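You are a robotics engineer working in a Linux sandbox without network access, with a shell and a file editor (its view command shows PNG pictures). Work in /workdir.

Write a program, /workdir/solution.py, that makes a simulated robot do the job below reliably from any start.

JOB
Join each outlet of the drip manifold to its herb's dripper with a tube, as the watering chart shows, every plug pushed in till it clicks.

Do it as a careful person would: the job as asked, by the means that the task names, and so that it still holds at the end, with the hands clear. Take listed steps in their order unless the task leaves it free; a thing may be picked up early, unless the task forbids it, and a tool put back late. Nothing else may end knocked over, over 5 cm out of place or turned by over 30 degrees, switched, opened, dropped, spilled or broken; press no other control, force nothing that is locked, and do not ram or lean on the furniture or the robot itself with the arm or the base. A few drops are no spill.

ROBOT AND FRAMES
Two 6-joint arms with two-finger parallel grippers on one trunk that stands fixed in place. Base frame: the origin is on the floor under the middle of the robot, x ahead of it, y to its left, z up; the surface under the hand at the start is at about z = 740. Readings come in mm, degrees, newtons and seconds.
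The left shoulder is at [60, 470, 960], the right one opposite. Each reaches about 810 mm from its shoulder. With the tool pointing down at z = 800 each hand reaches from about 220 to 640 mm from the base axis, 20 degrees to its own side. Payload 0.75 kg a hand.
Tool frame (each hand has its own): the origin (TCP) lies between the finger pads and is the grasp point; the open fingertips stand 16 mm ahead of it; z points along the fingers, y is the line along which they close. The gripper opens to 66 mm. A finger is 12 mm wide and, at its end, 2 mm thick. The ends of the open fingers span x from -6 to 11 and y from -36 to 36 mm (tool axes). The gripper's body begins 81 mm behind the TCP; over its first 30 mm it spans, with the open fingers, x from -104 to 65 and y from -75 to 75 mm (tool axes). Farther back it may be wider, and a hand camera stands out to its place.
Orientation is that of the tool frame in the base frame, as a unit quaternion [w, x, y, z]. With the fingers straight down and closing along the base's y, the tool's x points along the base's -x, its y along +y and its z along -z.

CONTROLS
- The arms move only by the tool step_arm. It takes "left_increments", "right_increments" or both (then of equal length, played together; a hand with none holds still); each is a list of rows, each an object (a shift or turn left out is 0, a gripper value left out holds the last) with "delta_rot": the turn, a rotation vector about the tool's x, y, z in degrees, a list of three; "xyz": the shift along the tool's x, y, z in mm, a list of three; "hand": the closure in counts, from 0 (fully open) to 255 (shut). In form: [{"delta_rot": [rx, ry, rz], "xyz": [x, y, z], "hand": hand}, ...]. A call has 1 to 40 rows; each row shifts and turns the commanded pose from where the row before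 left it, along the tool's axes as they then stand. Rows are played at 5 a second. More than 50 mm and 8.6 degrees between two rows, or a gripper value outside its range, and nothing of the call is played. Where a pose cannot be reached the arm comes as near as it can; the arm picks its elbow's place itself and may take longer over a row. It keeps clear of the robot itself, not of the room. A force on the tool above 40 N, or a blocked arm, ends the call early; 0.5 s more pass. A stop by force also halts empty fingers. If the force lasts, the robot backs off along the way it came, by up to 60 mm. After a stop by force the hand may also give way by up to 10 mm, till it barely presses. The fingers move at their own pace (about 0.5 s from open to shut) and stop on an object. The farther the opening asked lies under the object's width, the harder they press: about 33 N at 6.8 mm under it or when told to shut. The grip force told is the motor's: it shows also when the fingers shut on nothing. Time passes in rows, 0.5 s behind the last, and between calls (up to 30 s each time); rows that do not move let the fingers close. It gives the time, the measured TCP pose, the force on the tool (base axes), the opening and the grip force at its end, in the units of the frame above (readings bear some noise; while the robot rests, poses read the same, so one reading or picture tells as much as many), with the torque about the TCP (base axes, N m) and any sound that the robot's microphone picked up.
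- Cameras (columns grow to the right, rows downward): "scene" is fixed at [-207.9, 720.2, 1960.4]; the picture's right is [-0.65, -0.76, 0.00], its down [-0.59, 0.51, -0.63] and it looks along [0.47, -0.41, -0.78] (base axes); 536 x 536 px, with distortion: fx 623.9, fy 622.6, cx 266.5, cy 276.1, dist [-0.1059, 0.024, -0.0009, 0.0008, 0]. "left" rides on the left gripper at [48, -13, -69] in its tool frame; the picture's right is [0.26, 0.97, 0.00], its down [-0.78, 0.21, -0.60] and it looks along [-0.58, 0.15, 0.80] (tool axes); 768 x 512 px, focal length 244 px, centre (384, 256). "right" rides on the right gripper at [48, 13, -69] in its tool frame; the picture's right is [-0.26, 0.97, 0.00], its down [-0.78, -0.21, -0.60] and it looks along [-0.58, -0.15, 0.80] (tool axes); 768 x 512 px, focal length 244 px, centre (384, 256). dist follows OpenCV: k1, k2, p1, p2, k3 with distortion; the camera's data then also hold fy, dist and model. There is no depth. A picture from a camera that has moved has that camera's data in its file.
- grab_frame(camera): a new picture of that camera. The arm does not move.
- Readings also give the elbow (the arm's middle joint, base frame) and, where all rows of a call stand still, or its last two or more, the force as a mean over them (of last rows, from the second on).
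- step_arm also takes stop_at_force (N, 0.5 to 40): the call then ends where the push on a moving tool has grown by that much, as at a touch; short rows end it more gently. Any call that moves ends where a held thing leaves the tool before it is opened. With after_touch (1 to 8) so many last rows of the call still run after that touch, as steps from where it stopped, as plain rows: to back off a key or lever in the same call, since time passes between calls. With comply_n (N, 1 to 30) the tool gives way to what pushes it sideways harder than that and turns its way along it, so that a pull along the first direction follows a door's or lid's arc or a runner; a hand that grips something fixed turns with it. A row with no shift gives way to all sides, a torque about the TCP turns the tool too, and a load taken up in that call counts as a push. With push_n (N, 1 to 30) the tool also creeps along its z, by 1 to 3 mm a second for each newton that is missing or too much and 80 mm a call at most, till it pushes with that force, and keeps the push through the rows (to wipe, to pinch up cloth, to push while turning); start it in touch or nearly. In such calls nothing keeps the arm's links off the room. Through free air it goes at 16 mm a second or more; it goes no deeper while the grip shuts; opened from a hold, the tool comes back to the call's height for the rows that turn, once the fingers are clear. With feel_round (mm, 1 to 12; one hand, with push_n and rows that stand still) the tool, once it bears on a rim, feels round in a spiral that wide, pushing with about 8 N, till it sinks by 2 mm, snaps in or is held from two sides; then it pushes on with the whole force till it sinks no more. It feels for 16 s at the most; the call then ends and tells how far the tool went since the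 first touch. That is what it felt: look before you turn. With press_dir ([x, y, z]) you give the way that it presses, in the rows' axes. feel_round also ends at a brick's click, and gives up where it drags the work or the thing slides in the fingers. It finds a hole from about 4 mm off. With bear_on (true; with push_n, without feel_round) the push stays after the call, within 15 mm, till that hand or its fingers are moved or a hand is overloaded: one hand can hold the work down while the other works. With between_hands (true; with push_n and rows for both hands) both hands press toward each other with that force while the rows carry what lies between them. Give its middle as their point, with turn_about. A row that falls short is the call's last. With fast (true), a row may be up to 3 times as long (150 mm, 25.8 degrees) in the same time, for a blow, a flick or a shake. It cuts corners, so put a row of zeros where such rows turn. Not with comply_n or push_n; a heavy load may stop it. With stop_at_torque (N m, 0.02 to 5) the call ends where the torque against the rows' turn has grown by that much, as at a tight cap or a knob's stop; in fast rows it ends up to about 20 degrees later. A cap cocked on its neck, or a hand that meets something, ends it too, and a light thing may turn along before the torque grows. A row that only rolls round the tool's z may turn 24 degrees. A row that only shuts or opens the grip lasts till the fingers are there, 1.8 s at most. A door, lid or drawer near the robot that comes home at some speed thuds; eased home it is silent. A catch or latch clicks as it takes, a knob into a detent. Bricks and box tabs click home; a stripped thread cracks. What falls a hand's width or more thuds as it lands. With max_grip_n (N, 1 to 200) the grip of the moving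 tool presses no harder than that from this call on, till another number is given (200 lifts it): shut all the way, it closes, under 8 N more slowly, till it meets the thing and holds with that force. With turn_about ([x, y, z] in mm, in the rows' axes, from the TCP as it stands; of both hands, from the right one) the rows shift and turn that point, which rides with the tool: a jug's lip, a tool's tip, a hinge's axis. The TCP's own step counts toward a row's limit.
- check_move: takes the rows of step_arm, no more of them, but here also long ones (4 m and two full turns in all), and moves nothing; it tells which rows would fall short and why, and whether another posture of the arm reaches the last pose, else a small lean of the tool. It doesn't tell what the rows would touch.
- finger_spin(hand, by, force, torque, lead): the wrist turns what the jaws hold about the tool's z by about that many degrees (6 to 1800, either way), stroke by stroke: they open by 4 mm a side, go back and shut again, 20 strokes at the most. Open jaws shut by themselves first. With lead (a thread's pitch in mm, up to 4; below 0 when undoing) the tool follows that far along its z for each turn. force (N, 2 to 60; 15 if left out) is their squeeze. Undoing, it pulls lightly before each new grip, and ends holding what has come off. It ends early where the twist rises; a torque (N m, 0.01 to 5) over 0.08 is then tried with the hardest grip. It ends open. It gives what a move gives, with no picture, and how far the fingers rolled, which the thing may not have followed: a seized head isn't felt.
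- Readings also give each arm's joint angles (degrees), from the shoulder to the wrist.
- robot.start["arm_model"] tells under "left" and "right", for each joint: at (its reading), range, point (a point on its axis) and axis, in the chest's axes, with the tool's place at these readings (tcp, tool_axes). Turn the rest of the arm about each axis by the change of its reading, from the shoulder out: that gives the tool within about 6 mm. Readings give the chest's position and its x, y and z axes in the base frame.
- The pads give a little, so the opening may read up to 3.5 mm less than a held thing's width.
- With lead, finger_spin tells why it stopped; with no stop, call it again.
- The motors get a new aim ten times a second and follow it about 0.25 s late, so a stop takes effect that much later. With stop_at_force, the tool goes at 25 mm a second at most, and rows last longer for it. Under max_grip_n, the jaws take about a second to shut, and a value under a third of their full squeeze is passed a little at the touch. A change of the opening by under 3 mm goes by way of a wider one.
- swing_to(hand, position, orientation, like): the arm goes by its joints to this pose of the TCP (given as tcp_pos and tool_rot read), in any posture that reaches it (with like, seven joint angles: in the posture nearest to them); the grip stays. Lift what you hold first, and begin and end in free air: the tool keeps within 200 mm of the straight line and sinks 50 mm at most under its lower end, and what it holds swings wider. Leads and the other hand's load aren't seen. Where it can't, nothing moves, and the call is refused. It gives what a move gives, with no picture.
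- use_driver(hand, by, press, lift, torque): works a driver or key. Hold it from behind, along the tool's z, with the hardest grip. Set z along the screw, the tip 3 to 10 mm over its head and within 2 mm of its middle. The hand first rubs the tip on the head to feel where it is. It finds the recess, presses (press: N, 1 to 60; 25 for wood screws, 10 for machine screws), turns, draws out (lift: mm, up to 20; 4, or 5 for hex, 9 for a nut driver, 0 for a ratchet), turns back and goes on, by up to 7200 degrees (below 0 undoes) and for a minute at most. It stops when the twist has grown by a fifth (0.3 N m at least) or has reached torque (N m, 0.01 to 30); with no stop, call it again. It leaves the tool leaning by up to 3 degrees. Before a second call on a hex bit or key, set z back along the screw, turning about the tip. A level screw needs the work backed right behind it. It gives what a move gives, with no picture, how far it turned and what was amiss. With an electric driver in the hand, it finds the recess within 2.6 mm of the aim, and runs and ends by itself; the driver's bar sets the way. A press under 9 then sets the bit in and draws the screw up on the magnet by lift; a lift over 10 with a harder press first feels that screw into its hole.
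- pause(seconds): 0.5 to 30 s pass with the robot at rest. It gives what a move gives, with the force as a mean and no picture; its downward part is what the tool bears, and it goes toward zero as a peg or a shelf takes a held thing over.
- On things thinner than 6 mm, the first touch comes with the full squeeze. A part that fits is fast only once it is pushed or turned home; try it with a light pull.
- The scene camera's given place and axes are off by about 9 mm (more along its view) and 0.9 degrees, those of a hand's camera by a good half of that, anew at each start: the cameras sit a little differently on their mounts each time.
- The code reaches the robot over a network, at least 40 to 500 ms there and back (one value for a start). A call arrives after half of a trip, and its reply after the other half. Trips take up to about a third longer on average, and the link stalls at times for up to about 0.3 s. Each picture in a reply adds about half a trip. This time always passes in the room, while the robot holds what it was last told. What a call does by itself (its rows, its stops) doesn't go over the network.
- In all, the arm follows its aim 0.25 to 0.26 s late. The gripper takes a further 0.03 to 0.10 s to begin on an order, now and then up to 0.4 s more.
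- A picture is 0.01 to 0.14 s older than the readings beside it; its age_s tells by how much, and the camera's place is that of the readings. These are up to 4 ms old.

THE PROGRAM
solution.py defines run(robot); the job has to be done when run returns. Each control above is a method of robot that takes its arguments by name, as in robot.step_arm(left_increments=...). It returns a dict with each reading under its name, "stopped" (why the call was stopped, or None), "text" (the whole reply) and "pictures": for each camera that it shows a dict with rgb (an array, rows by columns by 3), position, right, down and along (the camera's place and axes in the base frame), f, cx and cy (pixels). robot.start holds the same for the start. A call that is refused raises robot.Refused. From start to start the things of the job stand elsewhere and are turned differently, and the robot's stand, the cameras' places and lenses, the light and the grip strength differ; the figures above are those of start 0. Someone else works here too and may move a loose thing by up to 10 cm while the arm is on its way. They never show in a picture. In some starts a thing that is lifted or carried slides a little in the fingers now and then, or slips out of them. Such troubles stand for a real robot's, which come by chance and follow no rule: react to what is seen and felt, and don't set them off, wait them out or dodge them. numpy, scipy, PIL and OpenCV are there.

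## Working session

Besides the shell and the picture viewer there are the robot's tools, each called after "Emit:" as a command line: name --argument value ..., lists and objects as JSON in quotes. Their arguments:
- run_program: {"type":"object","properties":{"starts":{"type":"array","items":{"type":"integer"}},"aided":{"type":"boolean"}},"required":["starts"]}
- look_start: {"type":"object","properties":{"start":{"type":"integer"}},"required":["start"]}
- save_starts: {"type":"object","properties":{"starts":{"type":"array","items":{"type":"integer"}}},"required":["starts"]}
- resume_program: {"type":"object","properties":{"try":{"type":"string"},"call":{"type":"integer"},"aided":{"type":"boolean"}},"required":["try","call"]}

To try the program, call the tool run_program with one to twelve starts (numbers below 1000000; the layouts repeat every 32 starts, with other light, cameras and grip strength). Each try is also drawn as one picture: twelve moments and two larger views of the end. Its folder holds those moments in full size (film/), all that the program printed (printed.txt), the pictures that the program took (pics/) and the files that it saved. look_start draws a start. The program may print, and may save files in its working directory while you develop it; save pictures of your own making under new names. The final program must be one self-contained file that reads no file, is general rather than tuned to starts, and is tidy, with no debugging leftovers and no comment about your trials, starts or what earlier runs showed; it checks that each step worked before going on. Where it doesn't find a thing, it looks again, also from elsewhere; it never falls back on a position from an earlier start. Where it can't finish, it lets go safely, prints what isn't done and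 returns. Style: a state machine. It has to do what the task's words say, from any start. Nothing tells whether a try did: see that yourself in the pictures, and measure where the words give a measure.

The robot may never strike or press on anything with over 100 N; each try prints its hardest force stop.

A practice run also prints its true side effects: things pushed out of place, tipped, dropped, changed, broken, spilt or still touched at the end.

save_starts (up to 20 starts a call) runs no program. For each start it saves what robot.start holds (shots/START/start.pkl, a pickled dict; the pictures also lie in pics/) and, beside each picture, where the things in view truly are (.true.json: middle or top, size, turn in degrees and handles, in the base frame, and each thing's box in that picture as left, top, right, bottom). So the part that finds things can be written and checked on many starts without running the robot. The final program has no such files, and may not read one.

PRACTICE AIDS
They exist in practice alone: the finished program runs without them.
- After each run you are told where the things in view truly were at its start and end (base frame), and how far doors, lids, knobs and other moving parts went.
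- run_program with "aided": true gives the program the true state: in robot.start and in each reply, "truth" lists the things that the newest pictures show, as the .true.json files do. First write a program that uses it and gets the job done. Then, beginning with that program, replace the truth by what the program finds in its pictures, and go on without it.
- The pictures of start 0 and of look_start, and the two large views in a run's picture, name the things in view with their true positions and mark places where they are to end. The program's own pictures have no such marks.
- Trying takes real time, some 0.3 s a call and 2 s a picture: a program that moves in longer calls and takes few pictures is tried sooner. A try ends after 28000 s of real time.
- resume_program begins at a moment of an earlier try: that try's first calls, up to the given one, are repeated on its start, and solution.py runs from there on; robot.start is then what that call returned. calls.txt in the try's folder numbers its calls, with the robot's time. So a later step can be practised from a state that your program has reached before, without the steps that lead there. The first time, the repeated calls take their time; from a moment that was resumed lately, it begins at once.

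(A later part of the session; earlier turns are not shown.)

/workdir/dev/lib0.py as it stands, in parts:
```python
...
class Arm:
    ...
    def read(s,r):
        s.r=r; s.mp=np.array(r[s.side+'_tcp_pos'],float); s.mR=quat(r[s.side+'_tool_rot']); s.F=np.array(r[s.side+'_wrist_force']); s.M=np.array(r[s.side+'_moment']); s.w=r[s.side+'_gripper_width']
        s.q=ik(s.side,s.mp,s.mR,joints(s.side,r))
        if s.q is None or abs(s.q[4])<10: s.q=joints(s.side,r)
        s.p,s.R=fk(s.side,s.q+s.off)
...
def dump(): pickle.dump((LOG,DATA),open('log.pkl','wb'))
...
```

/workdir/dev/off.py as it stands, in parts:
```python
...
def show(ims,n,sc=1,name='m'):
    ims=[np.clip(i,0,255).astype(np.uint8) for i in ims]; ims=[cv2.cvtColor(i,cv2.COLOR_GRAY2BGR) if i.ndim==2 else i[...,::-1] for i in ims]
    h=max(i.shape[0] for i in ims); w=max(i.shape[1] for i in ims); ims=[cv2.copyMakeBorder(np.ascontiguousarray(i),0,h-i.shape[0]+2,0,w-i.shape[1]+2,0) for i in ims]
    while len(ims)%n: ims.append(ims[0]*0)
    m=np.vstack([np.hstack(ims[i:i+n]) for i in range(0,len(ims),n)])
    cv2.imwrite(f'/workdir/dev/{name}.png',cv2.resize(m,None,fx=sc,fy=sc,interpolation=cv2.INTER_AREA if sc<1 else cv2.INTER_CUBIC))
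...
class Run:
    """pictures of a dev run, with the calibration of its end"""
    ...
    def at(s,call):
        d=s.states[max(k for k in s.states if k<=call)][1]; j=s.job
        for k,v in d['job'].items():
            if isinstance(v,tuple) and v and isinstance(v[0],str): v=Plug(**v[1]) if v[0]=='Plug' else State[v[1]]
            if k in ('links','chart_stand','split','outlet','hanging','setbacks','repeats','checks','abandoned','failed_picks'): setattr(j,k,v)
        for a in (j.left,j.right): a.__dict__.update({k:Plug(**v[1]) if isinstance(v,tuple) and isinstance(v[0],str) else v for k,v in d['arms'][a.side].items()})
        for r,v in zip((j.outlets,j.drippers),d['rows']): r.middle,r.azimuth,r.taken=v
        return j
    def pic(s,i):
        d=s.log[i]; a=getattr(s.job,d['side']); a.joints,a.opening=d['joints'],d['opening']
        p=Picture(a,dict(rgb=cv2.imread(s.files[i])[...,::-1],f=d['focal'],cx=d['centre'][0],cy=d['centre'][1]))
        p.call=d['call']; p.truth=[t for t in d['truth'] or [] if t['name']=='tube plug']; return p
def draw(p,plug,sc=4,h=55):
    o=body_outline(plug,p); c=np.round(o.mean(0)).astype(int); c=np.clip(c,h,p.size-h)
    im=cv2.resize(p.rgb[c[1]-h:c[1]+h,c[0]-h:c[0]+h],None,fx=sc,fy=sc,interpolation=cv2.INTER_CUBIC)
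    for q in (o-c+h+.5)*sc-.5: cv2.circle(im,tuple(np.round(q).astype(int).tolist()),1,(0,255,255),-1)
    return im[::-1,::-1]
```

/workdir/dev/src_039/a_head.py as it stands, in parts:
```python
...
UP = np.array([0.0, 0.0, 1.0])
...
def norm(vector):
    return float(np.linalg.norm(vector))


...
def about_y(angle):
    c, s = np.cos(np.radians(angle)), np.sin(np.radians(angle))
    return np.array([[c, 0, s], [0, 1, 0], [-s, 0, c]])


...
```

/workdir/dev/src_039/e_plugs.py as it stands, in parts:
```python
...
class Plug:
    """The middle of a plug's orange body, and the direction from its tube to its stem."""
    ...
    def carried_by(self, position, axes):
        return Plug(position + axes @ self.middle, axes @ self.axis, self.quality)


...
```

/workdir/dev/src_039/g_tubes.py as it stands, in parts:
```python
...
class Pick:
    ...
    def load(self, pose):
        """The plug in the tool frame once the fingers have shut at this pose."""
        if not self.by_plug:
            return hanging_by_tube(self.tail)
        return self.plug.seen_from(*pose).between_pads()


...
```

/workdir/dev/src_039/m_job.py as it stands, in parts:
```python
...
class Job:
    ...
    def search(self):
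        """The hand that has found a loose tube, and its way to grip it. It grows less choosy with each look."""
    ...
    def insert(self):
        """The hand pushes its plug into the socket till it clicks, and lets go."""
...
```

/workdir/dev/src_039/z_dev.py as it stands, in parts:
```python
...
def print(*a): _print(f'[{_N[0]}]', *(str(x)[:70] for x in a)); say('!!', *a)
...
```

```bash
cd /workdir/dev; cat > t45.py <<'EOF'
import re,glob,sys,numpy as np,pickle
sys.path.insert(0,'/workdir')
for run in sys.argv[1:]:
  for f in sorted(glob.glob(f'/workdir/runs/{run}_*/out.txt')):
    t=open(f).read(); s=f.split('/')[3][9:]
    log,states=pickle.load(open(f.replace('out.txt','log.pkl'),'rb'))
    for m in re.finditer(r'MEET (\(.*?\)) (\d)\n== TAKE call (\d+).*?\n(.*?)\n(?=== )',t,re.S):
        body=m[4]; err=re.search(r'!! TAKE: (.*)',body)
        st=states[int(m[3])][1]
        P=re.findall(r'PIC (\d+) (\w+) ?(.*)',body)
        pl=[min((eval(x) for x in re.findall(r'\(.*?\)',p[2])),key=lambda c:c[2],default=None) for p in P]
        g=[a for a in st['arms'].values() if a['load']][0]
        if not err and m[2]=='0': continue
        print(s,m[3],'rep',m[2],'pics',P[0][0] if P else '',g['side'][0],'P' if g['by_plug'] else 'T%d'%g['load'][1]['middle'][0],'h',np.round(st['job'].get('hoist',0)).astype(int),'ox',int(st['rows'][0][0][0]),pl[0] if pl else None,'->',pl[-1] if pl else None,len(P),(err[1][:34] if err else 'OK'))
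EOF
python t45.py 039
```

```text
62 42 rep 0 pics 17 l P h [0 0 0] ox 424 (385, 4, 922, 12) -> (385, 4, 922, 12) 3 the plug hangs too near the manifo
62 53 rep 1 pics 20 l P h [-40   0   0] ox 424 (330, -1, 927, 16) -> (311, -10, 914, 13) 9 OK
62 115 rep 0 pics 37 l P h [0 0 0] ox 424 (383, -1, 923, 14) -> (383, -1, 923, 14) 3 the plug hangs too near the manifo
62 126 rep 1 pics 40 l P h [-39   0   0] ox 424 (318, -7, 926, 16) -> (313, -17, 907, 14) 8 OK
62 224 rep 0 pics 59 l T46 h [0 0 0] ox 424 (290, 111, 1159, 72) -> (290, 110, 1159, 72) 8 the hanging plug is not seen
62 246 rep 1 pics 67 l T46 h [0 0 0] ox 424 (306, 101, 1150, 53) -> (306, 100, 1151, 53) 7 the right hand does not get at the
62 265 rep 2 pics 74 l T46 h [0 0 0] ox 424 (308, 95, 1147, 44) -> (308, 94, 1146, 44) 8 the hanging plug is not seen
62 287 rep 3 pics 82 l T46 h [0 0 0] ox 424 (311, 84, 1141, 27) -> (310, 81, 1142, 25) 10 the hanging plug is not seen
62 380 rep 1 pics 109 l P h [0 0 0] ox 424 (315, -53, 901, 30) -> (315, -53, 900, 28) 7 OK
62 451 rep 0 pics 125 l T54 h [0 0 0] ox 424 (322, 76, 887, 22) -> (322, 77, 888, 22) 3 the plug hangs too near the manifo
62 462 rep 1 pics 128 l T54 h [ 0  0 35] ox 424 (332, 42, 926, 22) -> (331, 41, 925, 22) 7 OK
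62 485 rep 0 pics 135 r P h [ 0  0 35] ox 424 (329, 17, 1024, 70) -> (333, 12, 1020, 68) 6 the hanging plug is not seen
62 503 rep 1 pics 141 r P h [ 0  0 35] ox 424 (312, 18, 1011, 69) -> (312, 18, 1011, 69) 3 the plug hangs too near the manifo
62 514 rep 2 pics 144 r P h [-40   0  80] ox 424 (273, 17, 1068, 69) -> (273, 16, 1070, 66) 7 OK
64 186 rep 0 pics 56 r P h [0 0 0] ox 440 (380, 12, 941, 50) -> (429, 6, 914, 48) 7 the hanging plug is not seen
64 207 rep 1 pics 63 r P h [0 0 0] ox 440 (349, 31, 926, 53) -> (326, -4, 915, 68) 11 the hanging plug is not seen
64 236 rep 2 pics 74 r P h [0 0 0] ox 440 (355, 16, 900, 51) -> (351, -70, 896, 43) 10 the hanging plug is not seen
64 263 rep 3 pics 84 r P h [0 0 0] ox 440 (339, 25, 898, 51) -> (341, 22, 898, 46) 8 OK
67 42 rep 0 pics 17 l P h [0 0 0] ox 419 (385, 49, 948, 10) -> (385, 46, 948, 10) 3 the plug hangs too near the manifo
67 53 rep 1 pics 20 l P h [-40   0   0] ox 419 (327, 20, 948, 10) -> (327, 18, 947, 9) 8 OK
67 181 rep 0 pics 53 l P h [0 0 0] ox 419 (377, -1, 928, 14) -> (377, -1, 928, 14) 3 the plug hangs too near the manifo
67 192 rep 1 pics 56 l P h [-40   0   0] ox 419 (314, -23, 926, 12) -> (309, -20, 917, 12) 8 the fingers have not shut on the p
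67 214 rep 2 pics 64 l P h [-40   0   0] ox 419 (306, -19, 916, 13) -> (305, -19, 916, 12) 8 OK
70 433 rep 0 pics 116 r T54 h [0 0 0] ox 433 (371, -12, 878, 38) -> (371, -16, 879, 38) 4 the plug hangs too near the manifo
70 446 rep 1 pics 120 r T54 h [ 0  0 57] ox 433 (363, 10, 968, 37) -> (357, 27, 925, 37) 6 the hanging plug is not seen
70 464 rep 2 pics 126 r T54 h [ 0  0 57] ox 433 (357, 29, 923, 36) -> (358, 31, 923, 25) 7 the fingers have not shut on the p
70 484 rep 3 pics 133 r T54 h [ 0  0 57] ox 433 (342, 48, 937, 38) -> (337, 45, 935, 30) 8 OK
72 43 rep 0 pics 17 l P h [0 0 0] ox 403 (364, -3, 925, 12) -> (363, 1, 925, 13) 4 the plug hangs too near the manifo
72 56 rep 1 pics 21 l P h [-30   0   0] ox 403 (320, -6, 928, 14) -> (320, -3, 920, 15) 7 OK
72 117 rep 0 pics 36 l P h [0 0 0] ox 403 (365, -5, 923, 12) -> (365, -3, 923, 12) 3 the plug hangs too near the manifo
72 128 rep 1 pics 39 l P h [-32   0   0] ox 403 (316, -10, 930, 14) -> (303, -13, 921, 12) 8 OK
72 191 rep 0 pics 56 l P h [0 0 0] ox 403 (380, 21, 934, 18) -> (364, 8, 927, 14) 5 the plug hangs too near the manifo
72 206 rep 1 pics 61 l P h [-30   0   0] ox 403 (317, -7, 926, 14) -> (308, -14, 911, 12) 8 OK
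75 102 rep 0 pics 32 l P h [0 0 0] ox 405 (371, 8, 926, 15) -> (367, 4, 924, 14) 4 the plug hangs too near the manifo
75 115 rep 1 pics 36 l P h [-40   0   0] ox 405 (309, -10, 928, 14) -> (303, -17, 920, 12) 9 the fingers have not shut on the p
75 139 rep 2 pics 45 l P h [-40   0   0] ox 405 (299, -16, 916, 13) -> (299, -16, 916, 12) 7 OK
75 204 rep 0 pics 62 l P h [0 0 0] ox 405 (343, 24, 942, 61) -> (343, 24, 942, 61) 3 the plug hangs too near the manifo
75 215 rep 1 pics 65 l P h [-26   0   0] ox 405 (301, 6, 935, 62) -> (300, 6, 936, 59) 8 OK
75 237 rep 0 pics 73 r P h [-26   0   0] ox 405 (218, -28, 989, 29) -> (247, -72, 1009, 21) 8 the hanging plug is not seen
75 260 rep 1 pics 81 r P h [-26   0   0] ox 405 (203, -40, 981, 30) -> (203, -40, 981, 30) 5 the hanging plug is not seen
75 276 rep 2 pics 86 r P h [-26   0   0] ox 405 (208, -43, 980, 29) -> (208, -43, 980, 29) 3 the plug hangs too near the manifo
75 287 rep 3 pics 89 r P h [-40   0  57] ox 405 (197, -70, 1046, 29) -> (197, -70, 1047, 29) 6 the hanging plug is not seen
75 567 rep 0 pics 164 r T50 h [0 0 0] ox 403 (311, -27, 1008, 45) -> (311, -27, 1008, 38) 7 the plug sits badly between the fi
75 587 rep 1 pics 171 r T50 h [0 0 0] ox 403 (306, -11, 1027, 48) -> (307, -9, 1029, 43) 8 OK
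76 374 rep 2 pics 97 r T58 h [0 0 0] ox 445 None -> (310, -32, 900, 13) 8 OK
76 491 rep 2 pics 130 r T46 h [0 0 0] ox 445 (326, -28, 877, 25) -> (326, -28, 878, 25) 3 the plug hangs too near the manifo
76 502 rep 3 pics 133 r T46 h [ 0  0 49] ox 445 (319, 2, 955, 25) -> (323, -14, 937, 24) 7 the fingers have not shut on the p
76 543 rep 0 pics 143 r T58 h [0 0 0] ox 445 (331, -15, 943, 33) -> (332, -16, 943, 34) 5 the hanging plug is not seen
76 560 rep 1 pics 148 r T58 h [0 0 0] ox 445 (321, -3, 966, 33) -> (321, 0, 967, 32) 8 OK
80 138 rep 1 pics 41 l P h [0 0 0] ox 415 (423, 8, 935, 24) -> (423, 8, 935, 24) 5 the plug hangs too near the manifo
80 153 rep 2 pics 46 l P h [-40   0   0] ox 415 (424, 8, 936, 27) -> (424, 8, 936, 27) 4 no hanging plug is found
80 167 rep 3 pics 50 l P h [-40   0   0] ox 415 (424, 3, 942, 33) -> (424, 3, 942, 33) 4 no hanging plug is found
84 403 rep 0 pics 103 r T50 h [0 0 0] ox 441 (307, -38, 888, 27) -> (306, -38, 888, 27) 3 the plug hangs too near the manifo
84 414 rep 1 pics 106 r T50 h [ 0  0 45] ox 441 (310, -10, 953, 26) -> (307, -10, 956, 25) 8 OK
90 106 rep 0 pics 33 l P h [0 0 0] ox 409 (361, 1, 918, 13) -> (361, 1, 918, 13) 3 the plug hangs too near the manifo
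90 117 rep 1 pics 36 l P h [-37   0   0] ox 409 (312, -5, 924, 14) -> (305, -12, 913, 12) 8 OK
90 208 rep 0 pics 63 r P h [0 0 0] ox 409 (234, -11, 974, 18) -> (234, -11, 974, 18) 3 the plug hangs too near the manifo
90 219 rep 1 pics 66 r P h [ 0  0 33] ox 409 (287, -63, 1213, 40) -> (287, -62, 1213, 40) 3 the plug hangs too near the manifo
90 230 rep 2 pics 69 r P h [ 0  0 80] ox 409 (222, -42, 1062, 19) -> (223, -42, 1062, 19) 4 the plug hangs too near the manifo
90 243 rep 3 pics 73 r P h [-40   0  80] ox 409 (255, -59, 1261, 14) -> (255, -59, 1261, 14) 5 the hanging plug is not seen
90 291 rep 0 pics 86 r P h [0 0 0] ox 409 (363, 4, 931, 12) -> (363, 4, 931, 12) 3 the plug hangs too near the manifo
90 302 rep 1 pics 89 r P h [-39   0   0] ox 409 (312, 10, 929, 14) -> (303, 15, 920, 12) 8 OK
90 479 rep 0 pics 123 l P h [0 0 0] ox 409 (269, 3, 975, 44) -> (243, 39, 972, 45) 7 the hanging plug is not seen
90 499 rep 1 pics 130 l P h [0 0 0] ox 409 (255, 15, 960, 46) -> (260, 83, 943, 51) 8 the hanging plug is not seen
90 521 rep 2 pics 138 l P h [0 0 0] ox 409 (254, 30, 937, 46) -> (230, 12, 957, 42) 6 the hanging plug is not seen
90 539 rep 3 pics 144 l P h [0 0 0] ox 409 (243, 39, 950, 44) -> (203, 43, 969, 40) 6 the hanging plug is not seen
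90 662 rep 0 pics 175 r T62 h [0 0 0] ox 409 (269, -86, 1113, 15) -> (268, -85, 1113, 15) 5 the hanging plug is not seen
90 678 rep 1 pics 180 r T62 h [0 0 0] ox 409 (295, -65, 1106, 32) -> (295, -64, 1106, 32) 6 the hanging plug is not seen
90 696 rep 2 pics 186 r T62 h [0 0 0] ox 409 (296, -66, 1104, 32) -> (296, -66, 1104, 32) 4 the plug hangs too near the manifo
90 709 rep 3 pics 190 r T62 h [-40   0   0] ox 409 (262, -50, 1103, 41) -> (262, -50, 1103, 41) 5 the hanging plug is not seen
90 747 rep 0 pics 200 r P h [0 0 0] ox 409 (299, -88, 1155, 37) -> (299, -88, 1155, 37) 5 the hanging plug is not seen
90 763 rep 1 pics 205 r P h [0 0 0] ox 409 (302, -84, 1155, 34) -> (301, -83, 1155, 34) 6 the hanging plug is not seen
90 781 rep 2 pics 211 r P h [0 0 0] ox 409 (304, -82, 1157, 34) -> (304, -81, 1157, 34) 5 the hanging plug is not seen
90 797 rep 3 pics 216 r P h [0 0 0] ox 409 (306, -72, 1151, 30) -> (306, -71, 1151, 30) 5 the hanging plug is not seen
90 834 rep 0 pics 225 r T46 h [0 0 0] ox 409 (324, -26, 993, 37) -> (322, -26, 994, 36) 5 the left hand does not get at the 
90 850 rep 1 pics 230 r T46 h [0 0 0] ox 409 (305, -9, 1015, 36) -> (306, -8, 1015, 37) 7 OK
```

```bash
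cd /workdir/runs/039_start90; awk '/== FETCH call 3[3-9][0-9]/,/== TAKE call 499/' out.txt | cut -c1-210 | head -190
```

```text
== FETCH call 348 outlet 0 real 1098
349 t=514 l17 [ 343  363 1027] F=[ 2 -2  0] w=27.0
350 t=515 r1 [ 333 -250 1032] F=[0 1 0] w=65.7
351 t=516 r3 [ 376 -250  994] F=[-3 -2 -2] w=65.7
352 PIC 101 right
    plugs_on_table [ 351.  -224.6  747. ] [-93 -37   0] q=0.83; [ 364.8 -259.8  747. ] [-94 -35   0] q=0.86; [ 427.5 -245.   747.1] [-54 -84   0] q=0.67; [ 443.9 -214.3  747. ] [ 22 -98   0] q=0.61
    best_pick [ 351.  -224.6  747. ] [-93 -37   0] q=0.83 -> [ 403.2 -204.4  742.9] tail 56.0 open 24.0 cost 0.7 z [   0.    0. -100.]
353 t=518 r4 [ 404 -202  848] F=[-3 -3  1] w=65.7
354 PIC 102 right
    plugs_on_table [ 351.7 -224.6  747. ] [-94 -35   0] q=0.89; [ 365.5 -259.9  747.1] [-94 -34   0] q=0.94
    best_pick [ 351.7 -224.6  747. ] [-94 -35   0] q=0.89 -> [ 403.9 -204.3  742.9] tail 56.0 open 24.0 cost 0.5 z [   0.    0. -100.]
355 t=520 r2 [ 406 -202  787] F=[0 0 2] w=65.7
356 PIC 103 right
    plugs_on_table [ 351.8 -224.7  747.1] [-93 -36   0] q=0.69; [ 365.5 -259.8  747.7] [-94 -35   0] q=0.94
    best_pick [ 351.8 -224.7  747.1] [-93 -36   0] q=0.69 -> [ 403.9 -204.2  743. ] tail 56.0 open 24.0 cost 1.3 z [   0.    0. -100.]
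357 t=522 r1 [ 405 -202  786] F=[0 0 2] w=23.9
358 t=523 r2 [ 405 -203  770] F=[0 0 1] w=23.9
    settle [ 0.4  0.8 -0.7]
359 t=525 r5 [ 405 -203  757] F=[ 0 -1 11] w=23.7
360 t=526 r1 [ 405 -204  757] F=[-2  0  2] w=24.1
361 t=527 r1 [ 405 -203  757] F=[-1  1 -1] w=3.5
362 t=530 r16 [ 322 -207 1167] F=[ 0  0 -2] w=3.5
== PRESENT call 362 outlet 0 real 1138
363 t=532 r7 [ 292  -62 1189] F=[-3 -6 -6] w=3.5
MEET (60, -20, 80, 35) 0
== TAKE call 363 outlet 0 real 1142
364 t=534 l1 [ 341  363 1026] F=[ 0  0 -1] w=66.0
365 t=537 l14 [ 295  100 1005] F=[-3  3  0] w=66.0
366 PIC 104 left (266, -103, 1157, 67) (329, -15, 945, 8)
    plugs_in_air [332.9  -7.4 951.1] [ -5 -11 -99] q=0.67; [331.5  -2.2 952.9] [ -7 -11 -99] q=0.61; [ 326.8 -125.1  939.8] [ 39 -11 -91] q=0.58 exp [327.5  -7.8 975. ] [   0    0 -100] q=1.00
367 PIC 105 left (265, -103, 1157, 67) (325, -15, 946, 9)
    plugs_in_air [330.  -12.5 949.6] [-13  -9 -99] q=0.69; [332.7 -25.1 944.4] [-10 -10 -99] q=0.64; [326.5   1.5 954.9] [ -6 -11 -99] q=0.58 exp [332.9  -7.4 951.1] [ -5 -11 -99] q=0.67
368 t=539
369 PIC 106 left (265, -103, 1157, 67) (320, -15, 946, 10)
    plugs_in_air [327.8 -25.8 944.8] [-12 -11 -99] q=0.81 exp [332.9  -7.4 951.1] [ -5 -11 -99] q=0.67
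370 t=541
371 PIC 107 left (265, -103, 1157, 67) (319, -14, 946, 10)
    plugs_in_air [325.9 -24.  945.6] [-11 -10 -99] q=0.81 exp [332.9  -7.4 951.1] [ -5 -11 -99] q=0.67
372 t=543 l4 [302  31 950] F=[-2  4  1] w=66.0
373 PIC 108 left (265, -103, 1157, 67) (318, -14, 946, 10)
    plugs_in_air [324.  -18.3 948.4] [-13  -7 -99] q=0.92; [324.  -18.2 948.4] [-13  -7 -99] q=0.92; [324.  -18.2 948.4] [-13  -7 -99] q=0.92 exp [325.9 -24.  945.6] [ -7  -7 -99] q=1.00
374 t=550 l30 [294 -10 966] F=[-2  3  1] w=66.0
375 PIC 109 left (265, -102, 1157, 67) (318, -14, 946, 10)
    plugs_in_air [330.6 -20.6 948.3] [-29  -1 -96] q=0.86; [330.6 -20.6 948.4] [-30  -1 -95] q=0.83; [330.6 -20.7 948.4] [-30   0 -95] q=0.83 exp [324.  -18.3 948.4] [-13  -7 -99] q=0.92
    merged [324.8 -17.6 948.1] [-19  -6 -98] q=1.00
376 t=551 l1 [294 -12 965] F=[-1  4  1] w=43.9
377 t=552 l3 [316 -23 962] F=[-3  4  1] w=43.9
378 PIC 110 left (265, -102, 1157, 67) (318, -14, 946, 10)
    plugs_in_air [326.6 -18.2 948.3] [-29  -3 -96] q=0.89; [326.8 -18.3 948.4] [-29  -2 -96] q=0.89; [326.4 -18.  948.3] [-30  -2 -95] q=0.83 exp [324.8 -17.6 948.1] [-19  -6 -98] q=1.00
    merged [324.1 -17.  948.3] [-19  -8 -98] q=1.00
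379 t=554 l1 [317 -24 962] F=[-2  3  1] w=10.7
380 PIC 111 left (265, -102, 1157, 67) (316, -13, 946, 9)
    plug_in_hand [5.1 0.1 5.5] pitch 69 q=0.72 exp [ 4.4 -0.   6.4] pitch 67 q=1.00
381 t=555 l3 [316  32 964] F=[ 1 -5 -2] w=10.7
== CARRY call 381 outlet 0 real 1211
382 t=561 l28 [482 120 895] F=[1 0 1] w=10.5 r28 [ 428   38 1118] F=[-5 -6 -4] w=3.5
== INSERT call 382 outlet 0 real 1229
383 PIC 112 left (405, 15, 1067, 43) (490, 137, 890, 8)
    plug_in_hand [7.  0.3 3.2] pitch 71 q=0.64 exp [5.1 0.1 5.5] pitch 69 q=0.72
384 t=563 l4 [499  85 871] F=[-3  2  1] w=10.5
385 PIC 113 left (406, 15, 1067, 43) (507, 103, 866, 8)
    plug_in_hand [7.2 0.2 2.9] pitch 69 q=0.61 exp [7.  0.3 3.2] pitch 71 q=0.64
    socket_top [519.8  91.3 819. ] moved [ 1.2 -0.1  0. ]
386 t=565 l6 [505  73 859] F=[ 0 -1  2] w=10.5
387 t=566 l1 [504  73 855] F=[1 0 2] w=10.5
388 t=567 l2 [503  74 850] F=[-1  0  1] w=10.5
389 t=568 l1 [503  74 849] F=[-4  2  1] w=10.5
390 t=569 l3 [504  75 848] F=[ 0  0 -3] w=10.5
391 t=571 l6 [505  75 847] F=[-1  1  5] w=10.5
    BEAR l d 6 0.0 ---- before [0.1 0.2 1. ] after [ 0.5  0.6 -0.4] F [-1.4, 1.3, 4.7] [7.2 0.2 2.9] 69 az -58
392 t=578 l8 [503  76 838] F=[-3  3  2] w=10.4 the left tool went since the first touch: [-2.1, 0.9, -8.8] heard: snap stopped in row 8 (left hand): it sank and bears again, or is held from two sides; the comma
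    FEEL l d snap calls 1 before [ 0.5  0.6 -0.4] after [-0.8 -0.5 -9.3] [7.2 0.2 2.9] 69 az -58
393 t=579 l1 [503  76 838] F=[-1  1  1] w=10.4
394 t=580 l1 [503  76 838] F=[-1  0  0] w=36.4
395 t=582 l5 [482 109 849] F=[ 3 -3 -2] w=36.4
396 t=583 l2 [451 162 890] F=[ 3 -2 -3] w=36.4
== PRESENT call 396 outlet 0 real 1314
397 t=588 r19 [348  95 975] F=[1 0 1] w=3.5
== TAKE call 397 outlet 0 real 1326
398 t=589 l1 [448 163 890] F=[ 2 -2 -3] w=66.0
399 t=590 l5 [287 202 948] F=[ 3  0 -2] w=66.0
400 PIC 114 left (333, 106, 906, 4)
    plugs_in_air [336.4 107.4 908.4] [  -2    0 -100] q=0.75; [336.4 107.4 908.3] [  -2    1 -100] q=0.69; [336.2 107.8 908.5] [  -2   -1 -100] q=0.69; [331.7 131.2 871.9] [ 57 -60 -56] q=0.44 exp [337.1 101.6 
401 t=592 l3 [298 158 910] F=[-1  3  1] w=66.0
402 PIC 115 left (332, 106, 906, 4)
    plugs_in_air [337.4 104.1 908. ] [   0   -5 -100] q=0.94; [337.4 104.1 908. ] [  -1   -5 -100] q=0.94; [337.4 104.  908. ] [   0   -5 -100] q=0.94 exp [336.4 107.4 908.4] [  -1    0 -100] q=1.00
403 t=594 l7 [316 126 910] F=[-3  2  2] w=66.0
404 PIC 116 left (332, 106, 905, 4)
    plugs_in_air [337.5 102.9 906.9] [   0   -3 -100] q=0.97; [337.5 102.9 906.9] [   0   -4 -100] q=0.97; [337.5 102.9 906.9] [   0   -3 -100] q=0.97 exp [337.4 104.1 908. ] [   0   -5 -100] q=0.94
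    merged [337.6 103.  907.1] [   0   -4 -100] q=1.00
405 t=596 l1 [317 126 910] F=[-3  2  1] w=43.9
406 t=597 l3 [321 101 910] F=[-4  3  1] w=43.9
407 PIC 117 left (332, 106, 905, 4)
    plugs_in_air [337.  103.6 907. ] [  0 -11 -99] q=1.00; [337.  103.7 907. ] [  0 -11 -99] q=1.00; [337.  103.7 907. ] [  0 -11 -99] q=1.00 exp [337.6 103.  907.1] [   0   -4 -100] q=1.00
    merged [337.1 103.8 907.2] [   0   -9 -100] q=1.00
408 t=599 l1 [322 100 910] F=[-2  3  0] w=12.7
409 PIC 118 left (336, 107, 905, 6)
    plug_in_hand [4.7 0.  6.2] pitch 58 q=0.61 exp [ 4.7 -0.   6.1] pitch 59 q=1.00
410 t=600 r1 [345  95 973] F=[1 0 2] w=35.5
411 t=605 r24 [ 334 -249 1029] F=[3 2 1] w=35.5
== CARRY call 411 outlet 0 real 1385
412 t=611 l23 [388 119 891] F=[0 0 2] w=12.6
== INSERT call 412 outlet 0 real 1402
413 PIC 119 left (382, 127, 876, 22)
    plug_in_hand [3.7 0.6 9.2] pitch 83 q=0.64 exp [4.7 0.  6.2] pitch 58 q=0.61
    follow_row [409.5  35.9] -95.1
!! INSERT: the plug does not get to its outlet as it sits in the left hand
== RECOVER call 413 outlet 0 real 1406
414 t=613
415 t=613 r1 [ 334 -250 1028] F=[2 2 1] w=35.5
== PRESENT call 415 outlet 0 real 1411
416 t=619 l26 [317 103 909] F=[1 0 2] w=12.7
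== TAKE call 416 outlet 0 real 1428
417 t=625 r23 [358  26 942] F=[-2 -2  2] w=35.5
418 t=626 r1 [358  26 942] F=[-1 -1  1] w=43.6
419 t=627 r5 [353  85 956] F=[-2 -4  3] w=43.6
420 t=628 r1 [354  85 956] F=[-2 -3  2] w=0.0
421 t=629 r1 [353  86 956] F=[-3 -3  1] w=43.9
422 t=630 r1 [353  93 960] F=[-2 -4  2] w=43.9
423 t=631 r1 [353  94 960] F=[-1 -3  2] w=0.0
424 t=632 r1 [352  94 960] F=[-2 -3  1] w=44.5
425 t=633 r2 [354  74 954] F=[ 3  3 -4] w=44.5
426 t=635 r1 [352  74 954] F=[ 3  4 -2] w=0.0
!! TAKE: the fingers have not shut on the tube
== RECOVER call 426 outlet 0 real 1464
427 t=636
428 t=637 r1 [352  74 955] F=[ 2  4 -2] w=27.0
429 t=643 r26 [ 334 -250 1030] F=[4 2 1] w=27.0
== PRESENT call 429 outlet 0 real 1479
430 t=646 l9 [315 101 909] F=[-2  2  2] w=12.7
== TAKE call 430 outlet 0 real 1484
431 t=650 r19 [345  38 960] F=[-2 -2  2] w=27.0
432 t=651 r1 [346  38 960] F=[-1 -2  0] w=43.9
433 t=653 r5 [349 100 959] F=[-3 -4  1] w=43.9
434 t=654 r1 [350 100 960] F=[-3 -3  1] w=0.0
435 t=655 r1 [351 100 959] F=[-2 -3  2] w=43.6
436 t=656 r1 [350 109 959] F=[-3 -4  1] w=43.6
437 t=658 r1 [347 111 958] F=[0 0 0] w=0.0 stopped in row 1 (right hand): the held thing left the tool; the commanded pose is now the measured one
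438 t=659 r1 [348 111 958] F=[ 1 -1  1] w=43.9
439 t=660 r2 [349  90 958] F=[ 3  4 -2] w=43.9
440 t=661 r1 [349  89 958] F=[ 3  5 -1] w=0.0
!! TAKE: the fingers have not shut on the tube
== RECOVER call 440 outlet 0 real 1504
441 t=662
442 t=664 r1 [348  89 958] F=[ 3  5 -2] w=27.0
443 t=668 r22 [ 334 -250 1031] F=[3 3 1] w=27.0
== PRESENT call 443 outlet 0 real 1510
444 t=672 l11 [317 102 909] F=[ 1 -1  2] w=12.7
== TAKE call 444 outlet 0 real 1516
445 t=677 r25 [357  20 929] F=[-3 -3  2] w=27.0
446 t=678 r1 [358  20 929] F=[-2 -2  3] w=43.9
447 t=680 r5 [354  75 953] F=[-2 -4  3] w=43.9
448 t=681 r1 [355  75 953] F=[-1 -3  1] w=0.0
449 t=682 r1 [354  75 953] F=[-2 -3  1] w=43.9
450 t=683 r1 [350  84 958] F=[-2 -4  2] w=43.9
451 t=684 r1 [351  86 959] F=[-2 -3  3] w=0.0
452 t=685 r1 [351  86 959] F=[-2 -3  2] w=44.1
453 t=686 r2 [354  68 948] F=[ 2  3 -4] w=44.1
454 t=687 r1 [353  67 950] F=[ 2  3 -3] w=0.0
!! TAKE: the fingers have not shut on the tube
== RECOVER call 454 outlet 0 real 1542
455 t=689
456 t=690 r1 [353  66 950] F=[ 1  2 -2] w=27.0
457 t=696 r27 [ 334 -251 1031] F=[3 3 2] w=27.0
== LET_GO call 457 outlet 0 real 1555
458 t=697 r1 [ 334 -252 1030] F=[4 1 1] w=27.0
459 t=701 l20 [309  82 812] F=[-2  5  0] w=12.7
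460 t=703 l1 [309  83 812] F=[-2  5  1] w=29.6
461 t=703 l1 [309  82 812] F=[-2  4  1] w=29.6
462 t=707 l16 [ 340  357 1029] F=[ 3 -2  2] w=29.6
463 t=708 r1 [ 334 -252 1030] F=[2 1 0] w=27.0
== UNPLUG call 463 outlet 0 real 1574
464 t=709 l1 [ 340  357 1029] F=[ 3 -1  0] w=35.8
465 t=714 l20 [470 147 899] F=[1 1 2] w=35.8
466 PIC 120 left
    sightings dripper [np.int64(1)]
467 t=716 l9 [481 116 847] F=[ 1 -2  1] w=35.8
468 PIC 121 left
    plugs_in_air [517.3  94.2 832.3] [   2   -3 -100] q=0.89; [517.2  94.3 832.3] [   2   -3 -100] q=0.86; [517.2  94.3 832.3] [   2   -3 -100] q=0.83 exp [518.7  91.4 831. ] [   0    0 -100] q=1.00
469 t=718 l5 [500  84 835] F=[-4  3  2] w=35.8
470 t=719 l1 [502  81 837] F=[-4  3  2] w=35.8
    settle [ 0.7 -0.7  0.4]
471 t=720 l1 [502  81 837] F=[-4  3  1] w=12.7
472 t=721 l1 [502  81 837] F=[-1  2  0] w=12.7
473 t=723 l7 [502  81 838] F=[  4  -3 -10] w=12.7
    BEAR l d -14 0 ---- before [-3.6 -0.6 -9.8] after [-3.7 -0.7 -9.6] F [3.6, -3.0, -10.2] [ 6.1 -0.   6.5] 59 az -58
474 t=727 l14 [501  82 840] F=[ 2 -3 -8] w=12.7
    BEAR l d -18 0.8 ---- before [-3.7 -0.7 -9.6] after [-4.8 -1.1 -6.8] F [1.9, -2.6, -8.2] [ 6.1 -0.   6.5] 59 az -58
475 t=730 l15 [507  77 866] F=[ 3 -2 -2] w=12.7 heard: pop
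    BEAR l d -26 0.8 ---- before [-4.8 -1.1 -6.8] after [ 4.3  2.7 18.8] F [3.0, -1.5, -2.2] [ 6.1 -0.   6.5] 59 az -58
```

```bash
cd /workdir/runs; grep -B6 'as it sits' 03[789]_start*/out.txt | grep -E 'PIC|plug_in_hand|as it sits' | cut -c1-190; cd ../dev; cat off.py
```

```text
037_start1/out.txt-83 PIC 27 left (385, 11, 873, 28)
037_start1/out.txt-    plug_in_hand [ 6.7  0.6 19.5] pitch 62 q=0.83 exp [ 7.1 -0.  16. ] pitch 54 q=0.64
037_start1/out.txt:!! INSERT: the plug does not get to its outlet as it sits in the left hand
037_start23/out.txt-242 PIC 73 right (483, 23, 1055, 23) (565, -65, 882, 8)
037_start23/out.txt-    plug_in_hand [ 6.7 -1.   7.6] pitch 77 q=0.75 exp [8.6 0.1 5.2] pitch 70 q=0.61
037_start23/out.txt-244 PIC 74 right (483, 23, 1055, 23) (576, -32, 866, 7)
037_start23/out.txt-    plug_in_hand [ 6.4 -1.2  8.1] pitch 79 q=0.81 exp [ 6.7 -1.   7.6] pitch 77 q=0.75
037_start23/out.txt:!! INSERT: the plug does not get to its dripper as it sits in the right hand
037_start3/out.txt-104 PIC 30 right (450, 93, 1071, 44) (541, 12, 916, 21)
037_start3/out.txt-    plug_in_hand [ 3.2 -0.7  7.6] pitch 79 q=0.78 exp [ 6.1 -0.4  7.3] pitch 57 q=0.00
037_start3/out.txt:!! INSERT: the plug does not get to its dripper as it sits in the right hand
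037_start7/out.txt-189 PIC 56 right (415, -57, 1051, 32) (477, -154, 891, 9)
037_start7/out.txt-    plug_in_hand [ 7.1 -0.6  5.9] pitch 80 q=0.53 exp [ 7.2 -0.3  3.9] pitch 62 q=0.64
037_start7/out.txt:!! INSERT: the plug does not get to its dripper as it sits in the right hand
037_start7/out.txt-229 PIC 66 left (371, 18, 874, 39)
037_start7/out.txt-    plug_in_hand [ 8.4  0.1 15.9] pitch 73 q=0.75 exp [ 8.1  0.1 16.2] pitch 74 q=0.81
037_start7/out.txt-231 PIC 67 left
037_start7/out.txt-    plug_in_hand [10.1 -0.1 13.6] pitch 81 q=0.67 exp [ 8.4  0.1 15.9] pitch 73 q=0.75
037_start7/out.txt:!! INSERT: the plug does not get to its outlet as it sits in the left hand
037_start9/out.txt-481 PIC 128 left (442, 134, 877, 29)
037_start9/out.txt-    plug_in_hand [7.4 0.6 7. ] pitch 78 q=0.72 exp [7.6 0.5 6.7] pitch 76 q=0.64
037_start9/out.txt-483 PIC 129 left
037_start9/out.txt-    plug_in_hand [7.3 0.7 7.3] pitch 79 q=0.75 exp [7.4 0.6 7. ] pitch 78 q=0.72
037_start9/out.txt:!! INSERT: the plug does not get to its outlet as it sits in the left hand
038_start43/out.txt-85 PIC 27 right (460, -53, 922, 32) (387, 45, 1074, 42)
038_start43/out.txt-    plug_in_hand [ 5.5 -0.4  2.5] pitch 79 q=0.67 exp [ 6.9 -0.2  6.6] pitch 67 q=0.00
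038_start43/out.txt:!! INSERT: the plug does not get to its dripper as it sits in the right hand
038_start43/out.txt-567 PIC 156 left (386, 151, 875, 38)
038_start43/out.txt-    plug_in_hand [1.3 0.8 9.8] pitch 70 q=0.67 exp [2.6 0.2 7.7] pitch 71 q=0.67
038_start43/out.txt-569 PIC 157 left
038_start43/out.txt-    plug_in_hand [ 0.2  1.2 11.4] pitch 79 q=0.69 exp [1.3 0.8 9.8] pitch 70 q=0.67
038_start43/out.txt:!! INSERT: the plug does not get to its outlet as it sits in the left hand
039_start62/out.txt-174 PIC 52 left (323, 91, 906, 53)
039_start62/out.txt-    plug_in_hand [ 2.8  0.4 11. ] pitch 67 q=0.44 exp [ 3.2  0.4 11.4] pitch 68 q=0.00
039_start62/out.txt-176 PIC 53 left
039_start62/out.txt-    plug_in_hand [2.3 0.2 9.6] pitch 102 q=0.50 exp [ 2.8  0.4 11. ] pitch 67 q=0.44
039_start62/out.txt:!! INSERT: the plug does not get to its outlet as it sits in the left hand
039_start64/out.txt-312 PIC 96 left (346, 16, 906, 54)
039_start64/out.txt-    plug_in_hand [5.3 0.2 4.9] pitch 73 q=0.50 exp [5.8 0.1 5. ] pitch 70 q=0.00
039_start64/out.txt-314 PIC 97 left
039_start64/out.txt-    plug_in_hand [4.8 0.4 3.1] pitch 105 q=0.53 exp [5.3 0.2 4.9] pitch 73 q=0.50
039_start64/out.txt:!! INSERT: the plug does not get to its outlet as it sits in the left hand
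039_start76/out.txt-365 PIC 95 left
039_start76/out.txt-    plug_in_hand [8.6 0.1 3.3] pitch 69 q=0.67 exp [ 7.2  1.3 10.1] pitch 70 q=0.00
039_start76/out.txt-367 PIC 96 left
039_start76/out.txt-    plug_in_hand [0.4 0.1 5.1] pitch 137 q=0.47 exp [8.6 0.1 3.3] pitch 69 q=0.67
039_start76/out.txt:!! INSERT: the plug does not get to its dripper as it sits in the left hand
039_start90/out.txt-413 PIC 119 left (382, 127, 876, 22)
039_start90/out.txt-    plug_in_hand [3.7 0.6 9.2] pitch 83 q=0.64 exp [4.7 0.  6.2] pitch 58 q=0.61
039_start90/out.txt:!! INSERT: the plug does not get to its outlet as it sits in the left hand
039_start90/out.txt-896 PIC 244 left (373, 28, 877, 19)
039_start90/out.txt-    plug_in_hand [4.6 0.5 9. ] pitch 78 q=0.67 exp [4.9 0.  6.7] pitch 57 q=0.61
039_start90/out.txt:!! INSERT: the plug does not get to its outlet as it sits in the left hand
# offline harness
import pickle,glob,os,sys,time,numpy as np
np.set_printoptions(precision=2,suppress=True,linewidth=200)
for f in sorted(glob.glob('/workdir/dev/src/[a-y]_*.py')): exec(compile(open(f).read(),f,'exec'))
class Fake:
    def __init__(s,start): s.start=start
    def grab_frame(s,camera): return {'pictures':{camera:s.pic}}
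def survey(s,run='018'):
    rb=Fake(pickle.load(open(f'/workdir/shots/{s}/start.pkl','rb'))); A={k:Arm(rb,k) for k in('left','right')}; P=[]
    first={k:Picture(A[k],rb.start['pictures'][k]) for k in A}
    for d in pickle.load(open(f'/workdir/runs/{run}_start{s}/d.pkl','rb')):
        a=A[d['side']]; a.take_readings(d['reading']); rb.pic=d['pic']; p=a.look(); p.truth=d['truth']; P.append(p)
    calibrate_mount(A['left'],[first['left'],P[0],P[1]]); calibrate_mount(A['right'],[first['right'],P[6],P[7]])
    for k,ii in (('left',(0,1)),('right',(6,7))):
        calibrate_colours(A[k],[P[i] for i in ii])
        for i,p in enumerate(P):
            if p.arm is A[k] and i not in ii: p.rgb*=A[k].colour_gains
    for p in P: p.place()
    return A,P
def show(ims,n,sc=1,name='m'):
    ims=[np.clip(i,0,255).astype(np.uint8) for i in ims]; ims=[cv2.cvtColor(i,cv2.COLOR_GRAY2BGR) if i.ndim==2 else i[...,::-1] for i in ims]
    h=max(i.shape[0] for i in ims); w=max(i.shape[1] for i in ims); ims=[cv2.copyMakeBorder(np.ascontiguousarray(i),0,h-i.shape[0]+2,0,w-i.shape[1]+2,0) for i in ims]
    while len(ims)%n: ims.append(ims[0]*0)
    m=np.vstack([np.hstack(ims[i:i+n]) for i in range(0,len(ims),n)])
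    cv2.imwrite(f'/workdir/dev/{name}.png',cv2.resize(m,None,fx=sc,fy=sc,interpolation=cv2.INTER_AREA if sc<1 else cv2.INTER_CUBIC))
def calibrated(s,run='018',idx=(9,2,3,5,8,10,0,1,6,7)):
    A,P=survey(s,run); arms=list(A.values()); V=[P[i] for i in idx]
    O=outlet_row(); Dr=dripper_row()
    m=calibrate_joints(arms,O,Dr,V)
    for p in P: p.place()
    return A,P,O,Dr,m
def cached(s):
    f=f'/workdir/dev/cal{s}.pkl'
    if not os.path.exists(f):
        A,P,O,Dr,m=calibrated(s)
        pickle.dump(({k:(a.offsets,a.tool_shift) for k,a in A.items()},(O.middle,O.azimuth,Dr.middle,Dr.azimuth)),open(f,'wb'))
    A,P=survey(s); c,r=pickle.load(open(f,'rb'))
    for k in A: A[k].offsets,A[k].tool_shift=c[k]
    for p in P: p.place()
    O=outlet_row(); Dr=dripper_row(); O.middle,O.azimuth,Dr.middle,Dr.azimuth=r
    return A,P,O,Dr
GOOD=(0,2,3,4,5,6,7,10,11)
class Run:
    """pictures of a dev run, with the calibration of its end"""
    def __init__(s,name):
        s.dir=glob.glob(f'/workdir/runs/{name}')[0]; s.log,s.states=pickle.load(open(s.dir+'/log.pkl','rb'))
        s.files=[f for f in sorted(glob.glob(s.dir+'/pics/*.png'),key=lambda f:int(f.split('/')[-1].split('_')[0])) if '/000_' not in f]
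        s.files=s.files[len(s.files)-len(s.log):]
        s.job=Job(Fake(pickle.load(open('/workdir/shots/0/start.pkl','rb')))); s.at(10**6)
    def at(s,call):
        d=s.states[max(k for k in s.states if k<=call)][1]; j=s.job
        for k,v in d['job'].items():
            if isinstance(v,tuple) and v and isinstance(v[0],str): v=Plug(**v[1]) if v[0]=='Plug' else State[v[1]]
            if k in ('links','chart_stand','split','outlet','hanging','setbacks','repeats','checks','abandoned','failed_picks'): setattr(j,k,v)
        for a in (j.left,j.right): a.__dict__.update({k:Plug(**v[1]) if isinstance(v,tuple) and isinstance(v[0],str) else v for k,v in d['arms'][a.side].items()})
        for r,v in zip((j.outlets,j.drippers),d['rows']): r.middle,r.azimuth,r.taken=v
        return j
    def pic(s,i):
        d=s.log[i]; a=getattr(s.job,d['side']); a.joints,a.opening=d['joints'],d['opening']
        p=Picture(a,dict(rgb=cv2.imread(s.files[i])[...,::-1],f=d['focal'],cx=d['centre'][0],cy=d['centre'][1]))
        p.call=d['call']; p.truth=[t for t in d['truth'] or [] if t['name']=='tube plug']; return p
def draw(p,plug,sc=4,h=55):
    o=body_outline(plug,p); c=np.round(o.mean(0)).astype(int); c=np.clip(c,h,p.size-h)
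    im=cv2.resize(p.rgb[c[1]-h:c[1]+h,c[0]-h:c[0]+h],None,fx=sc,fy=sc,interpolation=cv2.INTER_CUBIC)
    for q in (o-c+h+.5)*sc-.5: cv2.circle(im,tuple(np.round(q).astype(int).tolist()),1,(0,255,255),-1)
    return im[::-1,::-1]
```

```bash
cd /workdir/dev; cat > t46.py <<'EOF'
exec(open('off.py').read())
ims=[]
for name,idx in (('039_start90',(118,119,243,244)),('039_start64',(95,96,97)),('039_start62',(53,)),('039_start76',(95,96)),('037_start7',(56,)),('037_start23',(73,))):
    R=Run(name); t=open(R.dir+'/out.txt').read()
    import re
    for i in idx:
        m=re.search(rf'PIC {i} .*\n    plug_in_hand \[(.*?)\] pitch (\d+)',t)
        p=R.pic(i)
        if not m: ims.append(np.zeros((440,440,3))); continue
        own=Plug(np.array(m[1].split(),float),about_y(int(m[2]))@UP)
        im=np.ascontiguousarray(draw(p,own.carried_by(p.tool_position,p.tool_axes),3,70))
        cv2.putText(im,f'{name[-2:]}:{i} {m[2]}',(5,20),0,0.6,(0,255,255),2); ims.append(im)
show(ims,4,0.9)
EOF
python t46.py
```

```text
(no output)
```

View /workdir/dev/m.png

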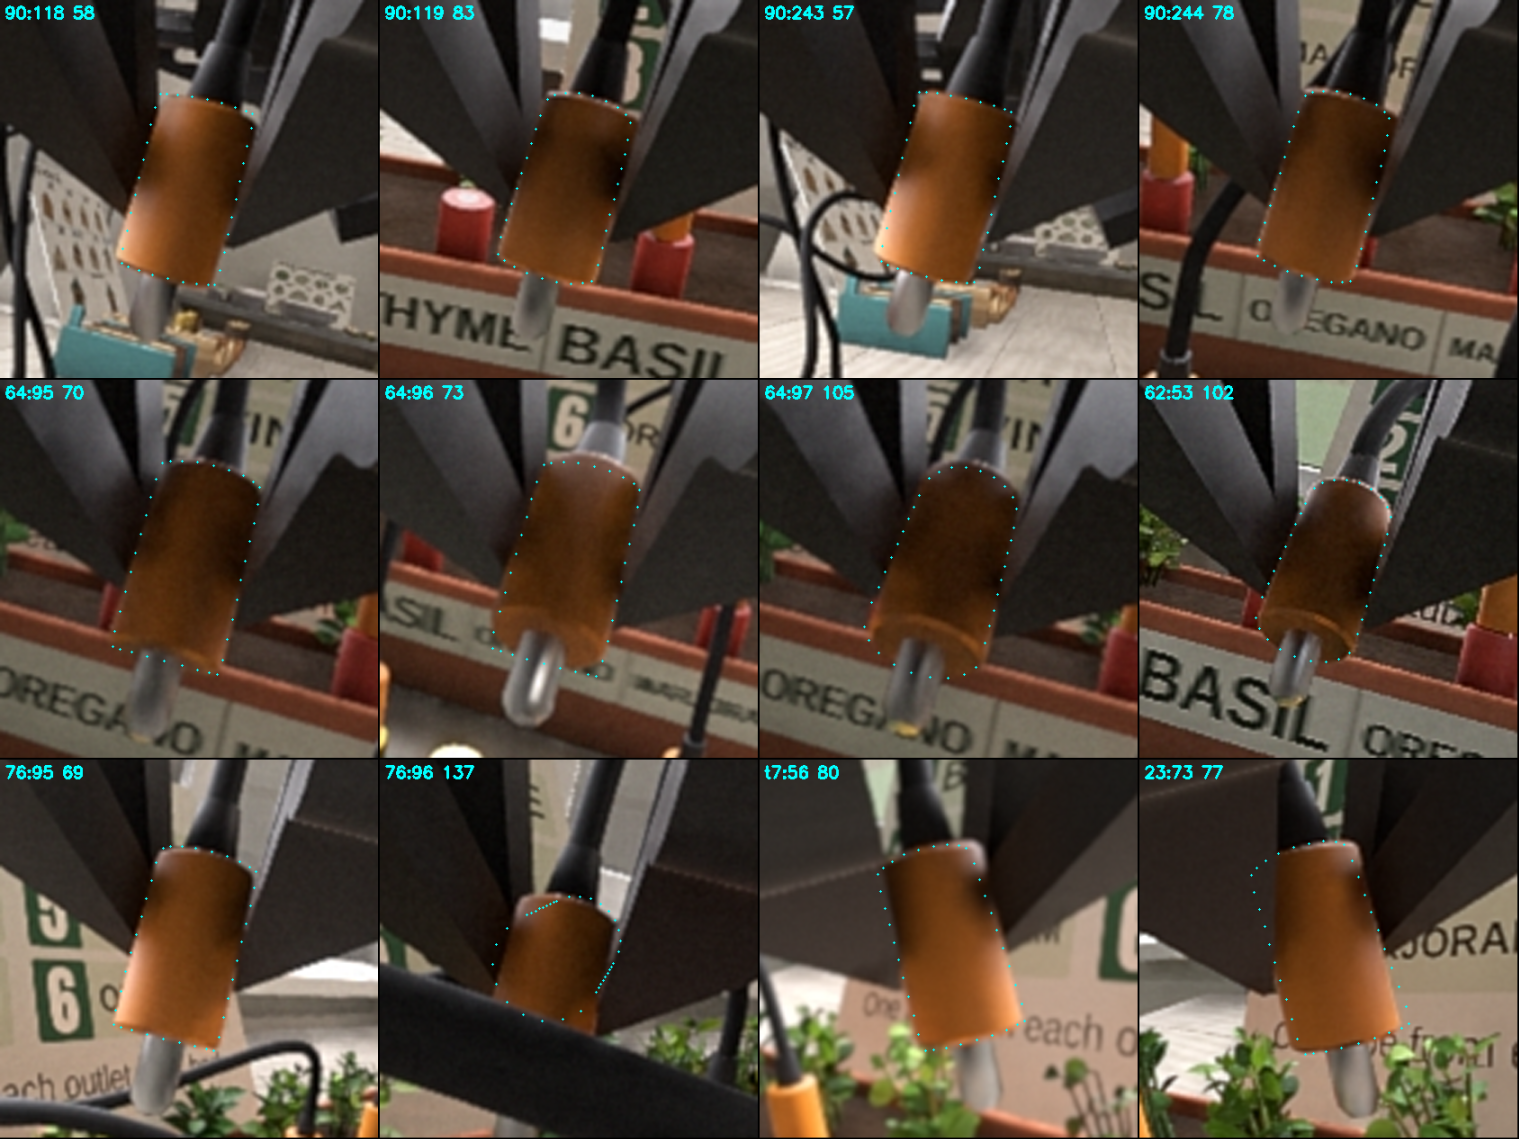

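```bash
cd /workdir/dev; cat > t47.py <<'EOF'
# collect in-hand cases with truth pitch
exec(open('off.py').read())
import re
cases=[]
for d in sorted(glob.glob('/workdir/runs/03[789]_start*')):
    name=d.split('/')[-1]; R=Run(name); t=open(d+'/out.txt').read()
    for m in re.finditer(r'PIC (\d+) .*\n    plug_in_hand \[(.*?)\] pitch (-?\d+) q=(\S+) exp \[(.*?)\] pitch (-?\d+) q=(\S+)',t):
        i=int(m[1]); call=R.log[i]['call']; st=R.states[max(k for k in R.states if k<call)][0]
        R.at(call-1); p=R.pic(i)
        tr=[x for x in p.truth if norm(np.array(x['centre'])-p.tool_position)<28]
        if len(tr)!=1: continue
        cases.append(dict(name=name,i=i,call=call,st=st,truth=tr[0],axes=p.tool_axes,pos=p.tool_position,got=(np.array(m[2].split(),float),int(m[3]),float(m[4])),exp=(np.array(m[5].split(),float),int(m[6]),float(m[7]))))
pickle.dump(cases,open('inhand.pkl','wb')); print(len(cases)); print(cases[0]); print(cases[5])
EOF
time python t47.py; ls t*.py | tr '\n' ' '; grep -l "tilt" t*.py
```

```text
1198
{'name': '037_start1', 'i': 17, 'call': 50, 'st': 'FETCH', 'truth': {'name': 'tube plug', 'centre': [322.0, 308.0, 1153.0], 'size': [14.0, 14.0, 42.0], 'yaw': -109.0, 'tilt': 56, 'foot_top_z': [1134.0, 1172.0]}, 'axes': array([[-0.89,  0.42,  0.16],
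       [ 0.41,  0.91, -0.07],
       [-0.17,  0.01, -0.98]]), 'pos': array([ 324.96,  308.82, 1170.81]), 'got': (array([ 7.1, -0. , 16. ]), 54, 0.64), 'exp': (array([ 7.3,  0. , 16.1]), 65, 1.0)}
{'name': '037_start1', 'i': 32, 'call': 105, 'st': 'TAKE', 'truth': {'name': 'tube plug', 'centre': [335.0, 43.0, 902.0], 'size': [14.0, 14.0, 42.0], 'yaw': -138.0, 'tilt': 3, 'foot_top_z': [881.0, 924.0]}, 'axes': array([[-0.01,  1.  ,  0.1 ],
       [ 0.5 ,  0.09, -0.86],
       [-0.86,  0.04, -0.5 ]]), 'pos': array([333.67,  48.56, 914.2 ]), 'got': (array([7.2, 0.2, 8.7]), 60, 0.72), 'exp': (array([7.3, 0. , 8.5]), 60, 1.0)}
t1.py t10.py t11.py t12.py t13.py t14.py t15.py t16.py t17.py t18.py t19.py t2.py t20.py t21.py t22.py t23.py t24.py t25.py t26.py t3.py t30.py t31.py t32.py t33.py t34.py t35.py t36.py t37.py t38.py t39.py t4.py t40.py t41.py t42.py t43.py t44.py t45.py t46.py t47.py t5.py t6.py t7.py t8.py t9.py takes.py tk.py top.py t23.py
t26.py
t3.py
t43.py
real	0m42.541s
user	0m30.705s
sys	0m2.245s
```

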